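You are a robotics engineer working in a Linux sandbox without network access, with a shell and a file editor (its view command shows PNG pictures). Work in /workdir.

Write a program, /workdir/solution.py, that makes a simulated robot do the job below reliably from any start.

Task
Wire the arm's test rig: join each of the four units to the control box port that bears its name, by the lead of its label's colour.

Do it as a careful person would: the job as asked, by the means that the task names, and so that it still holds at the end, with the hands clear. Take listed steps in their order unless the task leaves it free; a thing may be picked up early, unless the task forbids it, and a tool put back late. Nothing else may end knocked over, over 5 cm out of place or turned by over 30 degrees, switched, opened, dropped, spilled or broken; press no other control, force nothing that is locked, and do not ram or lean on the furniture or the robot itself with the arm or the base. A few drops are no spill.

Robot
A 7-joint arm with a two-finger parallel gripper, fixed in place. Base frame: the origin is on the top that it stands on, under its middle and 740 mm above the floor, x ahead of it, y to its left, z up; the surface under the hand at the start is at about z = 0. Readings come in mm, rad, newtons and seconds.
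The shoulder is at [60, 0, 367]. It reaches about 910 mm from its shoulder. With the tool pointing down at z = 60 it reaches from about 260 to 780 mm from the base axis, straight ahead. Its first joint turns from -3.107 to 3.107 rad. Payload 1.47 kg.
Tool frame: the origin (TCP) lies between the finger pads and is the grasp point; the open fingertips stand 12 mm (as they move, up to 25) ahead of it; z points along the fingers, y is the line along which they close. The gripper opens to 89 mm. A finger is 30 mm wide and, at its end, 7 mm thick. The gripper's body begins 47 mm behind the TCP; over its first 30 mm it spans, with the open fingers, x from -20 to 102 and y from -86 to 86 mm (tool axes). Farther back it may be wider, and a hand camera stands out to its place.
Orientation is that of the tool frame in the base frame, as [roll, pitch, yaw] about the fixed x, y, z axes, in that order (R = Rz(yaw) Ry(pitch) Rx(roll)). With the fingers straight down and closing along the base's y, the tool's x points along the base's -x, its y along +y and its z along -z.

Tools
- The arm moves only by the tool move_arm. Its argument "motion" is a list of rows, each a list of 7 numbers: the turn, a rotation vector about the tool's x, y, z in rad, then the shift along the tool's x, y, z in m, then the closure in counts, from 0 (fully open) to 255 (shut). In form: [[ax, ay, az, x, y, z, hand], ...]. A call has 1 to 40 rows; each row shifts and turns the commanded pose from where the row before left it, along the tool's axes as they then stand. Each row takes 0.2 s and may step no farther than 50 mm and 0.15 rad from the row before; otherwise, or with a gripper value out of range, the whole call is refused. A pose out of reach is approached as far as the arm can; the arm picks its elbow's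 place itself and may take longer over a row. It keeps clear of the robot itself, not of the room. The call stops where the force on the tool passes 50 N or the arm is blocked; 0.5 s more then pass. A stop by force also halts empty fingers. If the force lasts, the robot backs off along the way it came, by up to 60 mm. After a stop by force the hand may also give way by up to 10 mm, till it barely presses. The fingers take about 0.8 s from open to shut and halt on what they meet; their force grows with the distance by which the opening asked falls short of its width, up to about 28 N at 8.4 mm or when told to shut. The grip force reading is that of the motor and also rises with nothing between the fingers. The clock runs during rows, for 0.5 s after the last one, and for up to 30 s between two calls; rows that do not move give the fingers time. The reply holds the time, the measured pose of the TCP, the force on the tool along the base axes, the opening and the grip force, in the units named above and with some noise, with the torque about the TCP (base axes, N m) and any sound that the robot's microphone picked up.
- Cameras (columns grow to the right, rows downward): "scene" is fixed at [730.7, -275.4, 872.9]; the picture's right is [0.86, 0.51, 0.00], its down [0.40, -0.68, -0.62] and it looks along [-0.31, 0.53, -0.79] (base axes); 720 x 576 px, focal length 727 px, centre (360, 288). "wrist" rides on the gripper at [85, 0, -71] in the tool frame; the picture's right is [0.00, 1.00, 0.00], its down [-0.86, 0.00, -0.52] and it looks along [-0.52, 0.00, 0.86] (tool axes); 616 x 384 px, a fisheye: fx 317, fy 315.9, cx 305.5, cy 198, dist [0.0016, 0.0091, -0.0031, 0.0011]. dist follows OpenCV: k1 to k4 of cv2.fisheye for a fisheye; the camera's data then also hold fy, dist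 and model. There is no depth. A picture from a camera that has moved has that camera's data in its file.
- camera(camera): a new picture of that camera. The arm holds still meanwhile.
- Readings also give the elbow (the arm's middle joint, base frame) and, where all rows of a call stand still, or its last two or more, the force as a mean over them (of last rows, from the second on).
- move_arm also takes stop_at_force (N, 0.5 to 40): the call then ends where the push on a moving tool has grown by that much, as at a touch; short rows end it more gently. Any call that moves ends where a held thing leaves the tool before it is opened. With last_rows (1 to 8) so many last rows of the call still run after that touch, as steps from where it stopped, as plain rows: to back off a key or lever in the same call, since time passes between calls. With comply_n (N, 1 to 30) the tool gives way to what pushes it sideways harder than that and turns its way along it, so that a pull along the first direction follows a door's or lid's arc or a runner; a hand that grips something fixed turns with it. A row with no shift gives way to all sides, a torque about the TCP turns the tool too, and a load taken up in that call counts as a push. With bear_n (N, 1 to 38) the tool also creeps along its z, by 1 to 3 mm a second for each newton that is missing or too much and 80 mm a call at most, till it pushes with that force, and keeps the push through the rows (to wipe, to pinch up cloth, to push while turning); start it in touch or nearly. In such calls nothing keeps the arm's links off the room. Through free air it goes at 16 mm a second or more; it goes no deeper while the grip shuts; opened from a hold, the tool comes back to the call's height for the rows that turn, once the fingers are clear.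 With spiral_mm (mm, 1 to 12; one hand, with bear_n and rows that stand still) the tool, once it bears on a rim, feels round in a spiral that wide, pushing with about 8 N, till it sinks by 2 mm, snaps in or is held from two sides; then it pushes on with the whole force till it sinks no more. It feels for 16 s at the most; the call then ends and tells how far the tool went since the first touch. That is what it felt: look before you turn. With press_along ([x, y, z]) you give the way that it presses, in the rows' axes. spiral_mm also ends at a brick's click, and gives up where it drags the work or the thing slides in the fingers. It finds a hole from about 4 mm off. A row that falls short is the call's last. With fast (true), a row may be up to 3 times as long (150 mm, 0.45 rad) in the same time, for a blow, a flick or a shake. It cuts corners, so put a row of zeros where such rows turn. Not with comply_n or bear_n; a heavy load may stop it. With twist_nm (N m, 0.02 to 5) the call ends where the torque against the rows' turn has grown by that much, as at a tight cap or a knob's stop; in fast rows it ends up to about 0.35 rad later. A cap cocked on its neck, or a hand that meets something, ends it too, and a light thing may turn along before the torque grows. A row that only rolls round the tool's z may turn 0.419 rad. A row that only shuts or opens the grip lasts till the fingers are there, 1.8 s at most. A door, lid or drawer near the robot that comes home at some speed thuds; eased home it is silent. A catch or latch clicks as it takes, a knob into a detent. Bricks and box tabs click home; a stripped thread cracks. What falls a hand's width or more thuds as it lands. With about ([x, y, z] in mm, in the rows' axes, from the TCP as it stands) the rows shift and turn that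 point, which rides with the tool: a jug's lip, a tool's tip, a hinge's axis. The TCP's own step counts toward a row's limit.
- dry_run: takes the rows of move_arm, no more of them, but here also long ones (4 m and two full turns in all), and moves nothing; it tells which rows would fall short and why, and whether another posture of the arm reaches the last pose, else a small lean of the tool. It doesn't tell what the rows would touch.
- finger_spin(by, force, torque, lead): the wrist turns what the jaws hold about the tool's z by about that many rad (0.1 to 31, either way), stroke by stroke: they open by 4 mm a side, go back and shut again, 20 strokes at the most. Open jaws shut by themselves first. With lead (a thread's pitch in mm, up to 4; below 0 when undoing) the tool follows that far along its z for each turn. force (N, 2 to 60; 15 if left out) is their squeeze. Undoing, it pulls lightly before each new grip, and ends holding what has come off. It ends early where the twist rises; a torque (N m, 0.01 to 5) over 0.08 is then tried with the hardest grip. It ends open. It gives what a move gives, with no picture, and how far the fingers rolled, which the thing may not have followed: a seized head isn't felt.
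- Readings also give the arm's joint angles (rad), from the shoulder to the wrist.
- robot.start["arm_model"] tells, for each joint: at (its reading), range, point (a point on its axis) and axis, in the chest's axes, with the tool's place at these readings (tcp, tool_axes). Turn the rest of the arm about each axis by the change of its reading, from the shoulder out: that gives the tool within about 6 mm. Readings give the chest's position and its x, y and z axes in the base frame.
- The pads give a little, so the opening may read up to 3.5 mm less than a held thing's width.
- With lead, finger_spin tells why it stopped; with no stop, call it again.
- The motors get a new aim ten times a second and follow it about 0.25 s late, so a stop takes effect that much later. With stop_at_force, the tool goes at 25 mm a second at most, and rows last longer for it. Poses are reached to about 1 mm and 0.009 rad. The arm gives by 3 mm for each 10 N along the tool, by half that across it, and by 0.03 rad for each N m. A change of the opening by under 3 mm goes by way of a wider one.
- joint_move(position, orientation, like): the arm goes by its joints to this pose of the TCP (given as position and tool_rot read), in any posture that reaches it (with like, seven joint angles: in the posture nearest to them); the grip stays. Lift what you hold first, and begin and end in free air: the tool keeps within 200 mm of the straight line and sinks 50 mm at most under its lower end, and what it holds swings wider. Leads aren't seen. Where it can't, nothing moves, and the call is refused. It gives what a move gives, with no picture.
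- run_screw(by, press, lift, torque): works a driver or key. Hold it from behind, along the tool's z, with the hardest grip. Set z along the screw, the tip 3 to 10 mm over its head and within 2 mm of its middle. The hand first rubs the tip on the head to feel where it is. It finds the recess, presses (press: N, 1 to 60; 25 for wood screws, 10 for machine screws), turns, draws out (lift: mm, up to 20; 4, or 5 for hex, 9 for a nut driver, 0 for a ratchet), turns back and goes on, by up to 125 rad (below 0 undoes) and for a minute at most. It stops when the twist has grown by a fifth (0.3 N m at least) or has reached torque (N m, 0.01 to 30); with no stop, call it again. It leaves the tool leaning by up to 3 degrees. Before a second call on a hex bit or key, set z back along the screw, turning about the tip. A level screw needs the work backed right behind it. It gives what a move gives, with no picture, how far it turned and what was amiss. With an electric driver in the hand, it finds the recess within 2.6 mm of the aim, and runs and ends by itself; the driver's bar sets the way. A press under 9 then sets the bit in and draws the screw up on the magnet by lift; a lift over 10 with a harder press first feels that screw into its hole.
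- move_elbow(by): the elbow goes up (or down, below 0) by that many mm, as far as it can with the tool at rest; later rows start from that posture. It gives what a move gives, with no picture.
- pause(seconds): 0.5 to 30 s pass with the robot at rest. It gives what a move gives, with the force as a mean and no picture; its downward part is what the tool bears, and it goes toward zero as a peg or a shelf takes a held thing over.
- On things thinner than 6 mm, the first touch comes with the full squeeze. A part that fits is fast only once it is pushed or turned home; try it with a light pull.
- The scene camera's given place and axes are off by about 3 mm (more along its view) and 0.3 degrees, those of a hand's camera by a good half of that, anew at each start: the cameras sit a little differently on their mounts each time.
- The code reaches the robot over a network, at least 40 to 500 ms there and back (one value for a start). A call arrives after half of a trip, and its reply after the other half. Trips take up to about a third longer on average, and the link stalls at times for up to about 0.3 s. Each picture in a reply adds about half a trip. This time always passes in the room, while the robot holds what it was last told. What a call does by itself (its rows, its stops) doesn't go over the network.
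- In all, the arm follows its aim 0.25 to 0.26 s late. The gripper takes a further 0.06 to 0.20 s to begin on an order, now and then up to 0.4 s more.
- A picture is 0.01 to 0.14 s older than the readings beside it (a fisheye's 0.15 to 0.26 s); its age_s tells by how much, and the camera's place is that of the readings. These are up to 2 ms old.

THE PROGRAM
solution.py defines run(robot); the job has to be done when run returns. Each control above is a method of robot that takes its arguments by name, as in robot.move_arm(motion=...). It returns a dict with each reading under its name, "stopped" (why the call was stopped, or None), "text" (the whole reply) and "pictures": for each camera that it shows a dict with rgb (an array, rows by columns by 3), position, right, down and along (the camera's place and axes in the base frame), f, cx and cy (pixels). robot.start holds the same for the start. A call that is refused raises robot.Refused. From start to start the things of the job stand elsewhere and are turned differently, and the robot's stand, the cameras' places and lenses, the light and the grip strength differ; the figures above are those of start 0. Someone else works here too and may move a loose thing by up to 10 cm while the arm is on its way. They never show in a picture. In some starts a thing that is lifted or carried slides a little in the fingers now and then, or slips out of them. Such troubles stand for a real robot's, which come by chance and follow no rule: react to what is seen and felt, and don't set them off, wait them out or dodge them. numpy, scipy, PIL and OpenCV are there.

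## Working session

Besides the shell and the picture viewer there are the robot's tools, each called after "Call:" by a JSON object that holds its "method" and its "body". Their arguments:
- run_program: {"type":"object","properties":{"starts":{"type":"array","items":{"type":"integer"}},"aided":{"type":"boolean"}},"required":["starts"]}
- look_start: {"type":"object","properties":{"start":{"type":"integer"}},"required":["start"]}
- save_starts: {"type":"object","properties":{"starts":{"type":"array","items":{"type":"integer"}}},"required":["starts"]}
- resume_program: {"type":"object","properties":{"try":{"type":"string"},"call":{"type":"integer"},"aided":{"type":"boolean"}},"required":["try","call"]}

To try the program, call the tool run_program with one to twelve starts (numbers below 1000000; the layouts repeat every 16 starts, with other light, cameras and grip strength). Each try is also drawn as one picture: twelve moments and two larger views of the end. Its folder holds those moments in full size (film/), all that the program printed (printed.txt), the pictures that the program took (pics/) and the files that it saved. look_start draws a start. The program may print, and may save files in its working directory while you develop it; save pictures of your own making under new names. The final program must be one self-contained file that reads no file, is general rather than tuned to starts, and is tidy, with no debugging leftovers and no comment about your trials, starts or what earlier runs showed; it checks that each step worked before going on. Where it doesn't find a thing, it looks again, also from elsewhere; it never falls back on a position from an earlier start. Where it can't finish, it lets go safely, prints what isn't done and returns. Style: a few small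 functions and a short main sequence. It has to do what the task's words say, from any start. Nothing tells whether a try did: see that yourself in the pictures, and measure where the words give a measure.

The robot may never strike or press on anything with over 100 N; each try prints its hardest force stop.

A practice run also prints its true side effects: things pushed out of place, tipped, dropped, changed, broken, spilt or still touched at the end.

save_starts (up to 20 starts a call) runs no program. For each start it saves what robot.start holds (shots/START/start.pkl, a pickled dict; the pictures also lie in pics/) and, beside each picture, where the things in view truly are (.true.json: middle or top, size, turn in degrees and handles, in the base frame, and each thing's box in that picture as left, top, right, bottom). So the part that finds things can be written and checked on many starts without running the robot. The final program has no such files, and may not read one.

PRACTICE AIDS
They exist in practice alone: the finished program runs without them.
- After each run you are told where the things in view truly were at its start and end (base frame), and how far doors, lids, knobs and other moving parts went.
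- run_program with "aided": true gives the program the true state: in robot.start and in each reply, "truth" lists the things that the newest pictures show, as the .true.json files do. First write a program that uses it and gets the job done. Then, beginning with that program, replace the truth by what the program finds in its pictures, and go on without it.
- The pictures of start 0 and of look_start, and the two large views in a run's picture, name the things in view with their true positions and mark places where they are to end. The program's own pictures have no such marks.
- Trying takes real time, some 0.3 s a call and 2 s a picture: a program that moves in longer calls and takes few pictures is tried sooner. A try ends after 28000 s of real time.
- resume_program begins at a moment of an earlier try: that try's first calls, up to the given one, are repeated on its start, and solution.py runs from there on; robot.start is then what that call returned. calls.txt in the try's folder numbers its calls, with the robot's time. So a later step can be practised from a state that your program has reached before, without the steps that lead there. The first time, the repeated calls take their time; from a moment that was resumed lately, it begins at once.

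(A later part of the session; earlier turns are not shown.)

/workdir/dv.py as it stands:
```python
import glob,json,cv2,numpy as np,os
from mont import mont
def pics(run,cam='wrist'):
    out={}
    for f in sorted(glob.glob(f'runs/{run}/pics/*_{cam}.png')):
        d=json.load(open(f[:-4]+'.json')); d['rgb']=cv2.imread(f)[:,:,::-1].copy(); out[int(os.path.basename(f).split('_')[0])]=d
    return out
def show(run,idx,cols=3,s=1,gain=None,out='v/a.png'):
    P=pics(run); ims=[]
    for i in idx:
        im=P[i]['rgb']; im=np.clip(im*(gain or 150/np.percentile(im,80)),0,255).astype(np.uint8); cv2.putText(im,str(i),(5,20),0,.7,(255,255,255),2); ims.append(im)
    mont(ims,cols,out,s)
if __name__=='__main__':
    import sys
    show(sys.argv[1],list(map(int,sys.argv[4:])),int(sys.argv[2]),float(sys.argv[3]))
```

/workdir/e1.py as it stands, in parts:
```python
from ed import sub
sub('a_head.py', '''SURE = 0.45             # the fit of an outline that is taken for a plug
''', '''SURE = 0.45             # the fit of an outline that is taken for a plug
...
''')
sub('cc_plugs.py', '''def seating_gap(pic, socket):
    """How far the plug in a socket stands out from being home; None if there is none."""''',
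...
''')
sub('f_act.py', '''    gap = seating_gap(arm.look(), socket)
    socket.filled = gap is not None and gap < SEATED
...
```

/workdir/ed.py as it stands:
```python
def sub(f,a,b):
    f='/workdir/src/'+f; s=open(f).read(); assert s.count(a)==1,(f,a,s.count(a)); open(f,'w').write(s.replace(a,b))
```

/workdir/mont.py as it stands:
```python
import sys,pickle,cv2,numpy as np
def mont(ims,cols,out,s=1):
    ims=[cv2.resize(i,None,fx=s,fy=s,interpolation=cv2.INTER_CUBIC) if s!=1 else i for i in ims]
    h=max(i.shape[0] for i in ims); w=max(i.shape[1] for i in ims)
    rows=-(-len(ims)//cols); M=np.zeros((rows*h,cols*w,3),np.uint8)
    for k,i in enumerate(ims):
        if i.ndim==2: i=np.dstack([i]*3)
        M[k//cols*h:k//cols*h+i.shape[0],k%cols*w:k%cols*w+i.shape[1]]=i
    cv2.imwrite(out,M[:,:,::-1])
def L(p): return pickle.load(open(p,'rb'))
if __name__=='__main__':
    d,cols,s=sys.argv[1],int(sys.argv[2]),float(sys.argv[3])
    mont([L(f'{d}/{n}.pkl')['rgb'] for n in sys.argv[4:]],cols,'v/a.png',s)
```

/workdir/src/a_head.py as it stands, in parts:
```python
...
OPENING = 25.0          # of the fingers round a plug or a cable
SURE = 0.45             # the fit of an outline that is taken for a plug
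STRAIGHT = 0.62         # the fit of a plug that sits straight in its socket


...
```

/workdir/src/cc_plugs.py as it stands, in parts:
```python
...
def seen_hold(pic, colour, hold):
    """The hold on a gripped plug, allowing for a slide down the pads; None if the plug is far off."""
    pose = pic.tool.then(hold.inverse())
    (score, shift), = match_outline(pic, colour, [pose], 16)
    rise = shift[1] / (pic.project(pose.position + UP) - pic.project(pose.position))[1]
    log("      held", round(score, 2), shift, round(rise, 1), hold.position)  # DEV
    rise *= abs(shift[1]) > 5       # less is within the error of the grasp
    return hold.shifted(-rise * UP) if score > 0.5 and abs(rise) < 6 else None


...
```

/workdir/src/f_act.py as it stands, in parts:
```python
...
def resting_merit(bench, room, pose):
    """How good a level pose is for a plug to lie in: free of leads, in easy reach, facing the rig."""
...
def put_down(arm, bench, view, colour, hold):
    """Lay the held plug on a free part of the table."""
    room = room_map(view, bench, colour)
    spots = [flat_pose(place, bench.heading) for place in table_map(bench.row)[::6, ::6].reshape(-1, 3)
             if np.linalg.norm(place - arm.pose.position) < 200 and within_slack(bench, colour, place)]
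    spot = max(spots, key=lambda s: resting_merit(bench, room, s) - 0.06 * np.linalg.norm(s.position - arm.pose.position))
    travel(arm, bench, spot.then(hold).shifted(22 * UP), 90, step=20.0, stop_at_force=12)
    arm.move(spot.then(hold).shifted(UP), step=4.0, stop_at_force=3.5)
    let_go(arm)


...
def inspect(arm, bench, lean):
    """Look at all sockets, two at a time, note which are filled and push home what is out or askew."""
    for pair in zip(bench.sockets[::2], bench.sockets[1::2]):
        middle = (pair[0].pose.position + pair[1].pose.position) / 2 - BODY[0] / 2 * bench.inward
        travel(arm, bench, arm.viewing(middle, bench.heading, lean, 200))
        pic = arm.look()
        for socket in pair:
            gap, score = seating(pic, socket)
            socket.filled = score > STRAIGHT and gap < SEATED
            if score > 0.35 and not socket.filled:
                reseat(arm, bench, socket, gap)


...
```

View /workdir/v/a.png

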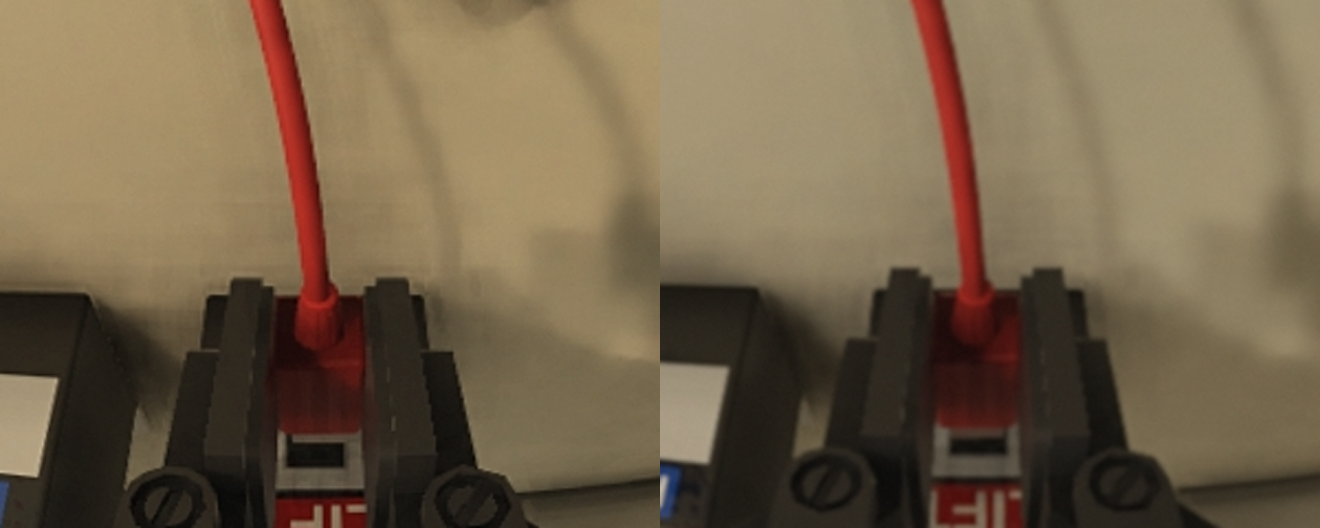

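```bash
cd /workdir; cat > e2.py <<'EOF'
from ed import sub
sub('a_head.py', '''SURE = 0.45             # the fit of an outline that is taken for a plug
STRAIGHT = 0.62         # the fit of a plug that sits straight in its socket
''', '''
# How well an outline has to fit: where a plug is expected, anywhere else, and straight in a socket.
FAINT, SURE, STRAIGHT = 0.35, 0.45, 0.62
''')
sub('cc_plugs.py', "if score > 0.5 and abs(rise) < 6", "if score > FAINT and abs(rise) < 6")
sub('f_act.py', "if score > 0.35 and not socket.filled", "if score > FAINT and not socket.filled")
sub('f_act.py', '''    spot = max(spots, key=lambda s: resting_merit(bench, room, s) - 0.06 * np.linalg.norm(s.position - arm.pose.position))
''', '''    here = arm.pose.position
    spot = max(spots, key=lambda s: resting_merit(bench, room, s) - 0.06 * np.linalg.norm(s.position - here))
''')
EOF
python3 e2.py; python3 build.py final; awk 'length>118{print FILENAME": "FNR": "length}' solution.py; wc solution.py; grep -n "log(\|DEV\|pickle\|open(\|print(" solution.py; python3 -m pyflakes solution.py 2>&1 | head; python3 - <<'EOF'
import ast,re,collections
s=open('solution.py').read(); t=ast.parse(s)
names=collections.Counter(re.findall(r'[A-Za-z_]\w*',s))
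print('once:',[n.name for n in ast.walk(t) if isinstance(n,(ast.FunctionDef,ast.ClassDef)) and names[n.name]<2])
print('const once:',[k for k,v in names.items() if k.isupper() and len(k)>2 and v<2])
for f in ast.walk(t):
    if isinstance(f,ast.FunctionDef):
        st={n.id for n in ast.walk(f) if isinstance(n,ast.Name) and isinstance(n.ctx,ast.Store)}|{a.arg for a in f.args.args}
        ld={n.id for n in ast.walk(f) if isinstance(n,ast.Name) and isinstance(n.ctx,ast.Load)}
        u=st-ld-{'_','self'}
        if u: print(f.name,'unused',u)
print(sorted(((f.end_lineno-f.lineno+1,f.name) for f in ast.walk(t) if isinstance(f,ast.FunctionDef)),reverse=True)[:8])
EOF
grep -n "#" solution.py | cut -c1-150; tail -45 solution.py
```

```text
solution.py: 602: 119
solution.py: 652: 119
  944  5291 43787 solution.py
926:            print(f"Setback: {failure}.")
940:        print(f"Not done: these leads are not fully plugged in: {', '.join(missing)}." if missing
944:        print(f"Stopped with the job unfinished: {failure}.")
python3.13: No module named pyflakes
once: ['run']
const once: ['MORPH_CLOSE', 'MORPH_ELLIPSE']
[(28, 'match_outline'), (25, 'place_sockets'), (22, 'tow'), (21, 'survey'), (19, 'tow_plans'), (19, 'plug_in'), (18, 'find_holes'), (17, 'wire')]
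17:# Each colour's offset from the table's colour, in r, g, b shares.
21:# The rig: heights of sockets and labels on its front.
24:# A plug's body (length, width, height), the boot behind it and the longest metal tip.
27:CABLE_SPAN = 350.0      # how far apart two places on a lead's ends may be taken
28:SEATED = 3.6            # the gap that shows between a plug that is home and the front, at most
30:VIEWPOINTS = ((0, 0), (120, 0), (-120, 0), (0, 70))     # over the table: to the left, farther back
31:FINGER_ROW = 238        # the open fingers show below this row of the hand's picture
32:OPENING = 25.0          # of the fingers round a plug or a cable
34:# How well an outline has to fit: where a plug is expected, anywhere else, and straight in a socket.
80:# ---------------------------------------------------------------- pictures
139:# ---------------------------------------------------------------- finding the rig
143:    pose: Pose              # at the hole's mouth; axes: inward, left, up
144:    flat: bool              # takes a flat plug, which has to be level
145:    colour: str = None      # of the lead that belongs in it
147:    tries: int = 0          # how often a plug was to be brought to it
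260:# ---------------------------------------------------------------- finding plugs and cables
265:    pose: Pose              # at the body's middle; axes: toward the tip, left, up
266:    score: float = 0.0      # how well its outline fitted
363:            seen = own[:, 9:].mean(1)       # it passes under another lead
385:    rise *= abs(shift[1]) > 5       # less is within the error of the grasp
397:# ---------------------------------------------------------------- the arm
400:RING = (203.0, 717.0)                           # the wrist's least and greatest distance from it
401:MOUNT = Pose(np.array([85.0, 0.0, -71.0]),      # the hand's camera in the tool's frame
453:        self.offset = np.zeros(3)       # from the tool's readings to the places that its camera gives
518:# ---------------------------------------------------------------- room for the hand
524:# The nearly shut hand in the tool's frame: fingers, knuckles, body, block, camera, wrist.
569:# ---------------------------------------------------------------- surveying the rig
617:# ---------------------------------------------------------------- plugging in
625:# The lean keeps the hand's body off the motors.
761:# ---------------------------------------------------------------- moving a plug into the open
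847:# ---------------------------------------------------------------- the job
877:        straight = Pose(goal.position, arm.pose.axes)       # an arm that is folded up can still go outward
    rise(arm, bench, viewpoint)
    view = arm.look()
    job = next_job(bench, view)
    if job is None:
        inspect(arm, bench, 0.3)
        for socket in bench.sockets:
            socket.tries += not socket.filled
        raise Failed("no loose plug was found")
    plug, socket = job
    socket.tries += 1
    if socket.tries % 4 == 0 or not plug_in(arm, bench, view, plug, socket):
        tow(arm, bench, view, plug)


def wire(arm, bench):
    """Plug in until an inspection finds every socket filled; after a setback, look from elsewhere."""
    setbacks = 0
    for _ in range(60):
        try:
            if not all(socket.filled for socket in bench.sockets):
                next_step(arm, bench, VIEWPOINTS[setbacks % len(VIEWPOINTS)])
                continue
            inspect(arm, bench, 0.4)
            if all(socket.filled for socket in bench.sockets):
                return
        except (Failed, arm.robot.Refused) as failure:
            print(f"Setback: {failure}.")
            let_go(arm)
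            setbacks += 1
            if setbacks > 20:
                return


def run(robot):
    arm = Arm(robot)
    try:
        bench = Bench(*survey(arm))
        arm.grip(OPENING)
        wire(arm, bench)
        missing = sorted({socket.colour for socket in bench.sockets if not socket.filled})
        print(f"Not done: these leads are not fully plugged in: {', '.join(missing)}." if missing
              else "All four leads are plugged in.")
        rise(arm, bench)
    except (Failed, robot.Refused) as failure:
        print(f"Stopped with the job unfinished: {failure}.")
```

Call:
{"method": "run_program", "body": {"starts": [4096,8209,12322,20483,31012,45061,60006,80007]}}

```text
start 4096: the program ran to its end; ended at 447 s after 273 calls; force stops 0; side effects: none; picture: runs/024_start4096/film.png
truly, at the start (base frame, mm): red lead middle [361.0, 157.0, 4.0]; red plug middle [303.0, 277.0, 8.0], turned -15.0 degrees; red plug middle [390.0, 253.0, 8.0], turned -15.0 degrees; blue lead middle [315.0, 56.0, 4.0]; blue plug middle [264.0, 164.0, 8.0], turned 2.0 degrees; blue plug middle [354.0, 169.0, 8.0], turned 4.0 degrees; yellow lead middle [697.0, 84.0, 3.0]; yellow plug middle [740.0, 198.0, 8.0], turned 1.0 degrees; yellow plug middle [650.0, 196.0, 8.0], turned 1.0 degrees; green lead middle [496.0, 114.0, 3.0]; green plug middle [565.0, 213.0, 8.0], turned -13.0 degrees; green plug middle [478.0, 233.0, 8.0], turned -13.0 degrees
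truly, at the end (base frame, mm): red lead middle [328.0, 229.0, 22.0]; red plug middle [195.0, 322.0, 45.0], turned 0.0 degrees; red plug middle [428.0, 322.0, 45.0], turned 0.0 degrees; blue lead middle [336.0, 213.0, 23.0]; blue plug middle [285.0, 321.0, 45.0], turned 0.0 degrees; blue plug middle [384.0, 320.0, 45.0], turned 0.0 degrees; yellow lead middle [565.0, 213.0, 23.0]; yellow plug middle [615.0, 323.0, 45.0], turned 0.0 degrees; yellow plug middle [516.0, 323.0, 45.0], turned 0.0 degrees; green lead middle [589.0, 226.0, 21.0]; green plug middle [705.0, 322.0, 45.0], turned 0.0 degrees; green plug middle [472.0, 322.0, 45.0], turned 0.0 degrees
truly, parts that move: left wardrobe door turns from 0 (shut) to 100 (open) degrees: 0 at the start, 0 to 0 on the way, 0 at the end
All four leads are plugged in.

start 8209: the program ran to its end; ended at 453 s after 262 calls; force stops 0; side effects: none; picture: runs/024_start8209/film.png
truly, at the start (base frame, mm): red lead middle [397.0, 133.0, 3.0]; red plug middle [334.0, 236.0, 8.0], turned 10.0 degrees; red plug middle [422.0, 251.0, 8.0], turned 10.0 degrees; blue lead middle [298.0, 48.0, 3.0]; blue plug middle [204.0, 123.0, 8.0], turned 29.0 degrees; blue plug middle [283.0, 167.0, 8.0], turned 29.0 degrees; yellow lead middle [673.0, 124.0, 3.0]; yellow plug middle [741.0, 225.0, 8.0], turned -12.0 degrees; yellow plug middle [653.0, 243.0, 8.0], turned -12.0 degrees; green lead middle [543.0, 131.0, 3.0]; green plug middle [588.0, 243.0, 8.0], turned 0.0 degrees; green plug middle [498.0, 243.0, 8.0], turned 0.0 degrees
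truly, at the end (base frame, mm): red lead middle [311.0, 226.0, 22.0]; red plug middle [195.0, 322.0, 45.0], turned 0.0 degrees; red plug middle [428.0, 322.0, 45.0], turned 0.0 degrees; blue lead middle [336.0, 213.0, 23.0]; blue plug middle [285.0, 321.0, 45.0], turned 0.0 degrees; blue plug middle [384.0, 321.0, 45.0], turned 0.0 degrees; yellow lead middle [564.0, 214.0, 22.0]; yellow plug middle [615.0, 323.0, 45.0], turned 0.0 degrees; yellow plug middle [516.0, 323.0, 45.0], turned 0.0 degrees; green lead middle [587.0, 225.0, 24.0]; green plug middle [705.0, 322.0, 45.0], turned -1.0 degrees; green plug middle [472.0, 322.0, 45.0], turned 0.0 degrees
All four leads are plugged in.

start 12322: the program ran to its end; ended at 559 s after 299 calls; force stops 0; side effects: none; picture: runs/024_start12322/film.png
truly, at the start (base frame, mm): red lead middle [437.0, 153.0, 3.0]; red plug middle [354.0, 242.0, 8.0], turned 21.0 degrees; red plug middle [438.0, 274.0, 8.0], turned 21.0 degrees; blue lead middle [228.0, 94.0, 3.0]; blue plug middle [153.0, 187.0, 8.0], turned 17.0 degrees; blue plug middle [239.0, 213.0, 8.0], turned 17.0 degrees; yellow lead middle [758.0, 150.0, 3.0]; yellow plug middle [735.0, 269.0, 8.0], turned 33.0 degrees; yellow plug middle [659.0, 221.0, 8.0], turned 33.0 degrees; green lead middle [574.0, 116.0, 3.0]; green plug middle [601.0, 234.0, 8.0], turned 9.0 degrees; green plug middle [512.0, 220.0, 8.0], turned 9.0 degrees
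truly, at the end (base frame, mm): red lead middle [311.0, 225.0, 22.0]; red plug middle [195.0, 322.0, 45.0], turned 0.0 degrees; red plug middle [428.0, 322.0, 45.0], turned 0.0 degrees; blue lead middle [336.0, 213.0, 23.0]; blue plug middle [285.0, 321.0, 45.0], turned 0.0 degrees; blue plug middle [384.0, 321.0, 45.0], turned 0.0 degrees; yellow lead middle [564.0, 213.0, 23.0]; yellow plug middle [615.0, 323.0, 45.0], turned 0.0 degrees; yellow plug middle [516.0, 323.0, 45.0], turned 0.0 degrees; green lead middle [588.0, 228.0, 18.0]; green plug middle [705.0, 322.0, 45.0], turned 0.0 degrees; green plug middle [472.0, 322.0, 45.0], turned 0.0 degrees
truly, parts that move: left wardrobe door turns from 0 (shut) to 100 (open) degrees: 0 at the start, 0 to 0 on the way, 0 at the end
All four leads are plugged in.

start 20483: the program ran to its end; ended at 621 s after 312 calls; force stops 0; side effects: none; picture: runs/024_start20483/film.png
truly, at the start (base frame, mm): red lead middle [338.0, 149.0, 4.0]; red plug middle [356.0, 269.0, 8.0], turned -32.0 degrees; red plug middle [434.0, 222.0, 8.0], turned -31.0 degrees; blue lead middle [287.0, 157.0, 4.0]; blue plug middle [210.0, 250.0, 8.0], turned 17.0 degrees; blue plug middle [298.0, 275.0, 8.0], turned 18.0 degrees; yellow lead middle [632.0, 95.0, 3.0]; yellow plug middle [729.0, 167.0, 8.0], turned -32.0 degrees; yellow plug middle [653.0, 215.0, 8.0], turned -32.0 degrees; green lead middle [514.0, 122.0, 3.0]; green plug middle [581.0, 225.0, 8.0], turned -12.0 degrees; green plug middle [492.0, 240.0, 8.0], turned -10.0 degrees
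truly, at the end (base frame, mm): red lead middle [311.0, 225.0, 22.0]; red plug middle [195.0, 322.0, 45.0], turned 1.0 degrees; red plug middle [428.0, 322.0, 45.0], turned 0.0 degrees; blue lead middle [317.0, 220.0, 22.0]; blue plug middle [285.0, 321.0, 45.0], turned 0.0 degrees; blue plug middle [384.0, 321.0, 45.0], turned 0.0 degrees; yellow lead middle [564.0, 213.0, 23.0]; yellow plug middle [615.0, 323.0, 45.0], turned 0.0 degrees; green lead middle [588.0, 226.0, 21.0]; green plug middle [705.0, 322.0, 45.0], turned 0.0 degrees; green plug middle [472.0, 322.0, 45.0], turned 0.0 degrees
truly, parts that move: left wardrobe door turns from 0 (shut) to 100 (open) degrees: 0 at the start, 0 to 0 on the way, 0 at the end
All four leads are plugged in.

start 31012: the program ran to its end; ended at 513 s after 305 calls; force stops 0; side effects: none; picture: runs/024_start31012/film.png
truly, at the start (base frame, mm): red lead middle [383.0, 100.0, 4.0]; red plug middle [327.0, 210.0, 8.0], turned 7.0 degrees; red plug middle [417.0, 215.0, 8.0], turned 5.0 degrees; blue lead middle [257.0, 111.0, 3.0]; blue plug middle [181.0, 203.0, 8.0], turned 17.0 degrees; blue plug middle [267.0, 230.0, 8.0], turned 17.0 degrees; yellow lead middle [734.0, 165.0, 3.0]; yellow plug middle [787.0, 274.0, 8.0], turned -4.0 degrees; yellow plug middle [697.0, 280.0, 8.0], turned -4.0 degrees; green lead middle [401.0, 152.0, 3.0]; green plug middle [461.0, 257.0, 8.0], turned -7.0 degrees; green plug middle [372.0, 268.0, 8.0], turned -8.0 degrees
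truly, at the end (base frame, mm): red lead middle [312.0, 225.0, 24.0]; red plug middle [195.0, 322.0, 45.0], turned 0.0 degrees; red plug middle [428.0, 322.0, 45.0], turned 0.0 degrees; blue lead middle [336.0, 213.0, 23.0]; blue plug middle [285.0, 321.0, 45.0], turned 0.0 degrees; blue plug middle [384.0, 321.0, 45.0], turned 0.0 degrees; yellow lead middle [564.0, 213.0, 23.0]; yellow plug middle [615.0, 323.0, 45.0], turned 0.0 degrees; yellow plug middle [516.0, 323.0, 45.0], turned 0.0 degrees; green lead middle [589.0, 226.0, 21.0]; green plug middle [705.0, 322.0, 45.0], turned 0.0 degrees; green plug middle [472.0, 322.0, 45.0], turned 0.0 degrees
truly, parts that move: left wardrobe door turns from 0 (shut) to 100 (open) degrees: 0 at the start, 0 to 0 on the way, 0 at the end
All four leads are plugged in.

start 45061: the program ran to its end; ended at 486 s after 280 calls; force stops 0; side effects: none; picture: runs/024_start45061/film.png
truly, at the start (base frame, mm): red lead middle [342.0, 169.0, 3.0]; red plug middle [297.0, 281.0, 8.0], turned 0.0 degrees; red plug middle [387.0, 281.0, 8.0], turned 0.0 degrees; blue lead middle [245.0, 96.0, 3.0]; blue plug middle [172.0, 190.0, 8.0], turned 18.0 degrees; blue plug middle [257.0, 215.0, 8.0], turned 10.0 degrees; yellow lead middle [638.0, 95.0, 3.0]; yellow plug middle [711.0, 190.0, 8.0], turned -16.0 degrees; yellow plug middle [625.0, 216.0, 8.0], turned -16.0 degrees; green lead middle [517.0, 99.0, 3.0]; green plug middle [556.0, 215.0, 8.0], turned 3.0 degrees; green plug middle [467.0, 209.0, 8.0], turned 4.0 degrees
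truly, at the end (base frame, mm): red lead middle [311.0, 225.0, 22.0]; red plug middle [195.0, 322.0, 45.0], turned 0.0 degrees; red plug middle [428.0, 322.0, 45.0], turned 0.0 degrees; blue lead middle [336.0, 213.0, 23.0]; blue plug middle [285.0, 321.0, 45.0], turned 0.0 degrees; blue plug middle [384.0, 321.0, 45.0], turned 0.0 degrees; yellow lead middle [563.0, 214.0, 22.0]; yellow plug middle [615.0, 323.0, 45.0], turned 0.0 degrees; yellow plug middle [516.0, 323.0, 45.0], turned 0.0 degrees; green lead middle [588.0, 225.0, 24.0]; green plug middle [705.0, 322.0, 45.0], turned -1.0 degrees; green plug middle [472.0, 322.0, 45.0], turned 0.0 degrees
All four leads are plugged in.

start 60006: the program ran to its end; ended at 1267 s after 730 calls; force stops 0; side effects: none; picture: runs/024_start60006/film.png
truly, at the start (base frame, mm): red lead middle [54.0, -422.0, 4.0]; red plug middle [127.0, -325.0, 8.0], turned -59.0 degrees; red plug middle [173.0, -403.0, 8.0], turned -59.0 degrees; blue lead middle [75.0, -221.0, 3.0]; blue plug middle [189.0, -185.0, 8.0], turned -95.0 degrees; blue plug middle [182.0, -275.0, 8.0], turned -95.0 degrees; yellow lead middle [-40.0, -688.0, 3.0]; yellow plug middle [77.0, -722.0, 8.0], turned -84.0 degrees; yellow plug middle [68.0, -632.0, 8.0], turned -84.0 degrees; green lead middle [73.0, -534.0, 5.0]; green plug middle [197.0, -553.0, 8.0], turned -56.0 degrees; green plug middle [147.0, -479.0, 8.0], turned -56.0 degrees
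truly, at the end (base frame, mm): red lead middle [126.0, -333.0, 20.0]; red plug middle [222.0, -195.0, 45.0], turned -89.0 degrees; red plug middle [209.0, -429.0, 9.0], turned -74.0 degrees; blue lead middle [113.0, -336.0, 21.0]; blue plug middle [221.0, -285.0, 44.0], turned -90.0 degrees; yellow lead middle [113.0, -568.0, 24.0]; yellow plug middle [223.0, -615.0, 45.0], turned -90.0 degrees; green lead middle [138.0, -557.0, 24.0]; green plug middle [222.0, -705.0, 45.0], turned -91.0 degrees; green plug middle [205.0, -447.0, 8.0], turned -73.0 degrees
truly, parts that move: left wardrobe door turns from 0 (shut) to 100 (open) degrees: 0 at the start, 0 to 0 on the way, 0 at the end
Setback: the green cable could not be drawn.
Setback: the green cable could not be drawn.
Setback: the green cable could not be drawn.
Setback: the green cable could not be drawn.
Setback: the green cable could not be drawn.
Setback: the green cable could not be drawn.
Setback: the green cable could not be drawn.
Setback: the green cable could not be drawn.
Setback: the green cable could not be drawn.
Setback: the green cable could not be drawn.
Setback: the green cable could not be drawn.
Setback: the green cable could not be drawn.
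Setback: the green cable could not be drawn.
Setback: the green cable could not be drawn.
Setback: the green cable could not be drawn.
Setback: the green cable could not be drawn.
Setback: the green cable could not be drawn.
Setback: the green cable could not be drawn.
Setback: the green cable could not be drawn.
Setback: the green cable could not be drawn.
Setback: the green cable could not be drawn.
Not done: these leads are not fully plugged in: green.

start 80007: the program ran to its end; ended at 563 s after 323 calls; force stops 0; side effects: none; picture: runs/024_start80007/film.png
truly, at the start (base frame, mm): red lead middle [313.0, 150.0, 4.0]; red plug middle [338.0, 273.0, 8.0], turned -35.0 degrees; red plug middle [412.0, 213.0, 8.0], turned -30.0 degrees; blue lead middle [284.0, 128.0, 3.0]; blue plug middle [187.0, 197.0, 8.0], turned 35.0 degrees; blue plug middle [262.0, 247.0, 8.0], turned 28.0 degrees; yellow lead middle [595.0, 78.0, 3.0]; yellow plug middle [692.0, 150.0, 8.0], turned -32.0 degrees; yellow plug middle [616.0, 197.0, 8.0], turned -32.0 degrees; green lead middle [559.0, 179.0, 8.0]; green plug middle [599.0, 293.0, 8.0], turned 3.0 degrees; green plug middle [510.0, 287.0, 8.0], turned 3.0 degrees
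truly, at the end (base frame, mm): red lead middle [313.0, 225.0, 21.0]; red plug middle [195.0, 322.0, 45.0], turned 1.0 degrees; red plug middle [428.0, 322.0, 45.0], turned 0.0 degrees; blue lead middle [332.0, 213.0, 23.0]; blue plug middle [285.0, 321.0, 45.0], turned 0.0 degrees; blue plug middle [384.0, 321.0, 45.0], turned 0.0 degrees; yellow lead middle [564.0, 213.0, 23.0]; yellow plug middle [615.0, 323.0, 45.0], turned 0.0 degrees; yellow plug middle [516.0, 323.0, 45.0], turned 0.0 degrees; green lead middle [588.0, 226.0, 24.0]; green plug middle [705.0, 322.0, 45.0], turned 0.0 degrees; green plug middle [472.0, 322.0, 45.0], turned 0.0 degrees
All four leads are plugged in.
```

View /workdir/runs/024_start60006/film.png

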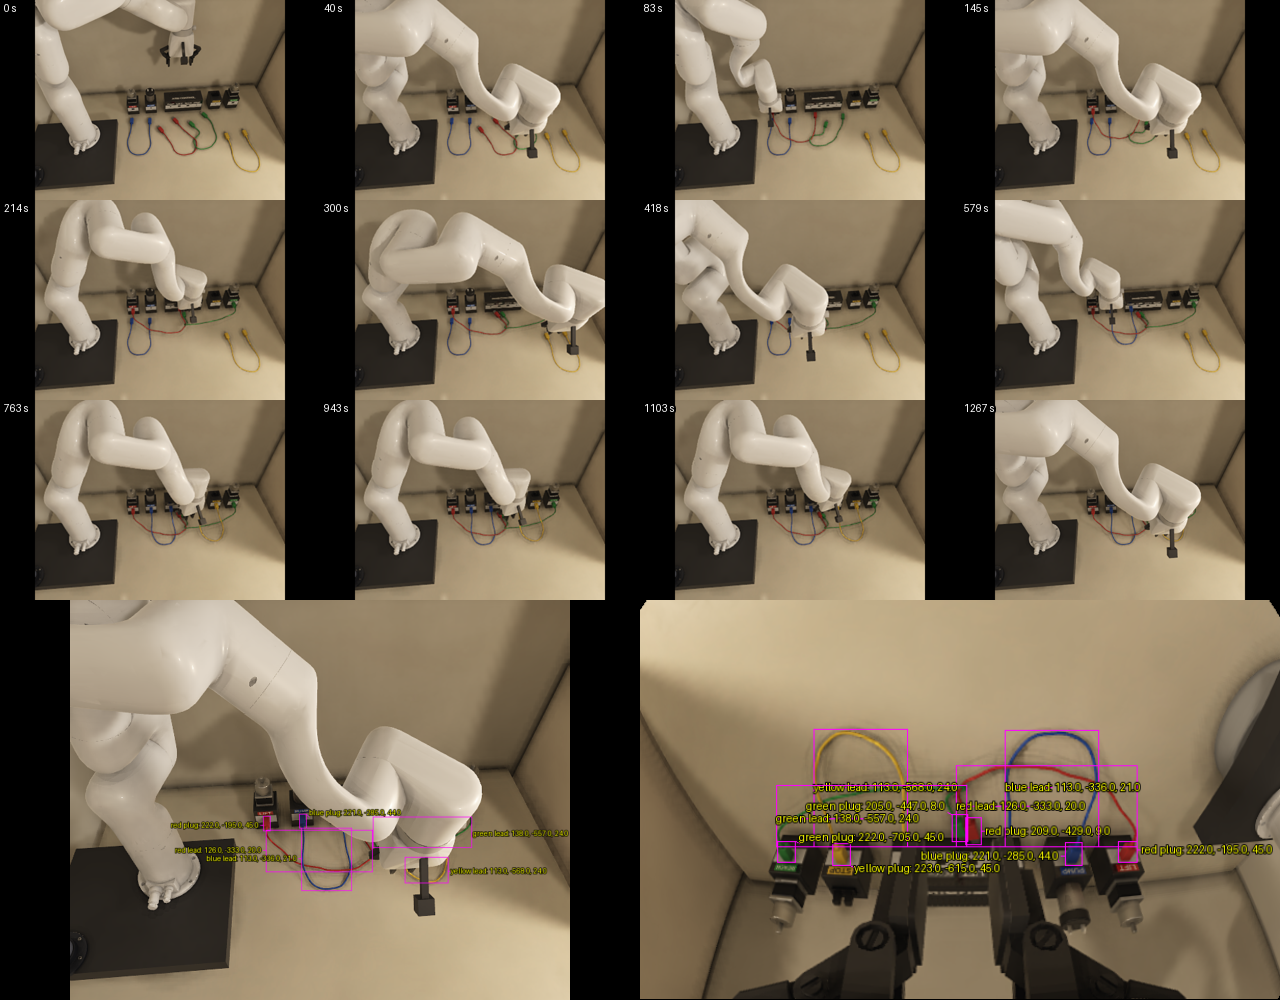

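```bash
cd /workdir; ls runs/024_start60006/pics | grep wrist.png | tr '\n' ' ' | sed 's/_wrist.png//g'; echo; ls runs/024_start20483/pics | grep wrist.png | tail -5 | tr '\n' ' '; ls runs/024_start60006; head -5 runs/024_start60006/calls.txt
```

```text
000 005 009 012 016 020 023 030 035 039 051 059 066 071 074 083 090 096 101 104 114 122 128 132 136 149 165 169 173 181 197 201 204 213 228 232 249 253 256 260 277 281 284 292 304 309 313 316 320 338 342 345 355 361 367 371 374 382 392 397 402 405 411 420 425 429 432 435 451 455 458 461 477 480 494 498 501 504 518 523 526 529 541 545 549 552 565 568 585 589 592 595 608 613 616 619 633 637 640 643 658 661 676 680 684 687 701 705 708 711 725 729 732 735 748 751 765 769 772 775 
342_wrist.png 346_wrist.png 349_wrist.png 352_wrist.png 355_wrist.png calls.txt
film
film.png
pics
printed.txt
solution.py
1 2.5 s joint_move
2 4.4 s move_arm
3 5.8 s pause
4 6.1 s camera
5 9.6 s move_arm
```

```bash
cd /workdir; python3 - <<'EOF'
from dv import *
from mont import mont
P=pics('024_start60006')
ims=[]
for k in (90,128,132,136,149,165,169,173,181,197,201,204,213,228,232,249):
    im=P[k]['rgb']; im=np.clip(im*(160/np.percentile(im,80)),0,255).astype(np.uint8)[60:330,130:480].copy()
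    cv2.putText(im,str(k),(5,20),0,.7,(255,255,255),2); ims.append(im)
mont(ims,4,'v/a.png',1.25)
P=pics('024_start20483')
ims=[np.clip(P[k]['rgb']*(160/np.percentile(P[k]['rgb'],80)),0,255).astype(np.uint8) for k in (346,349)]
mont(ims,2,'v/b.png',1)
EOF
```

```text
(no output)
```

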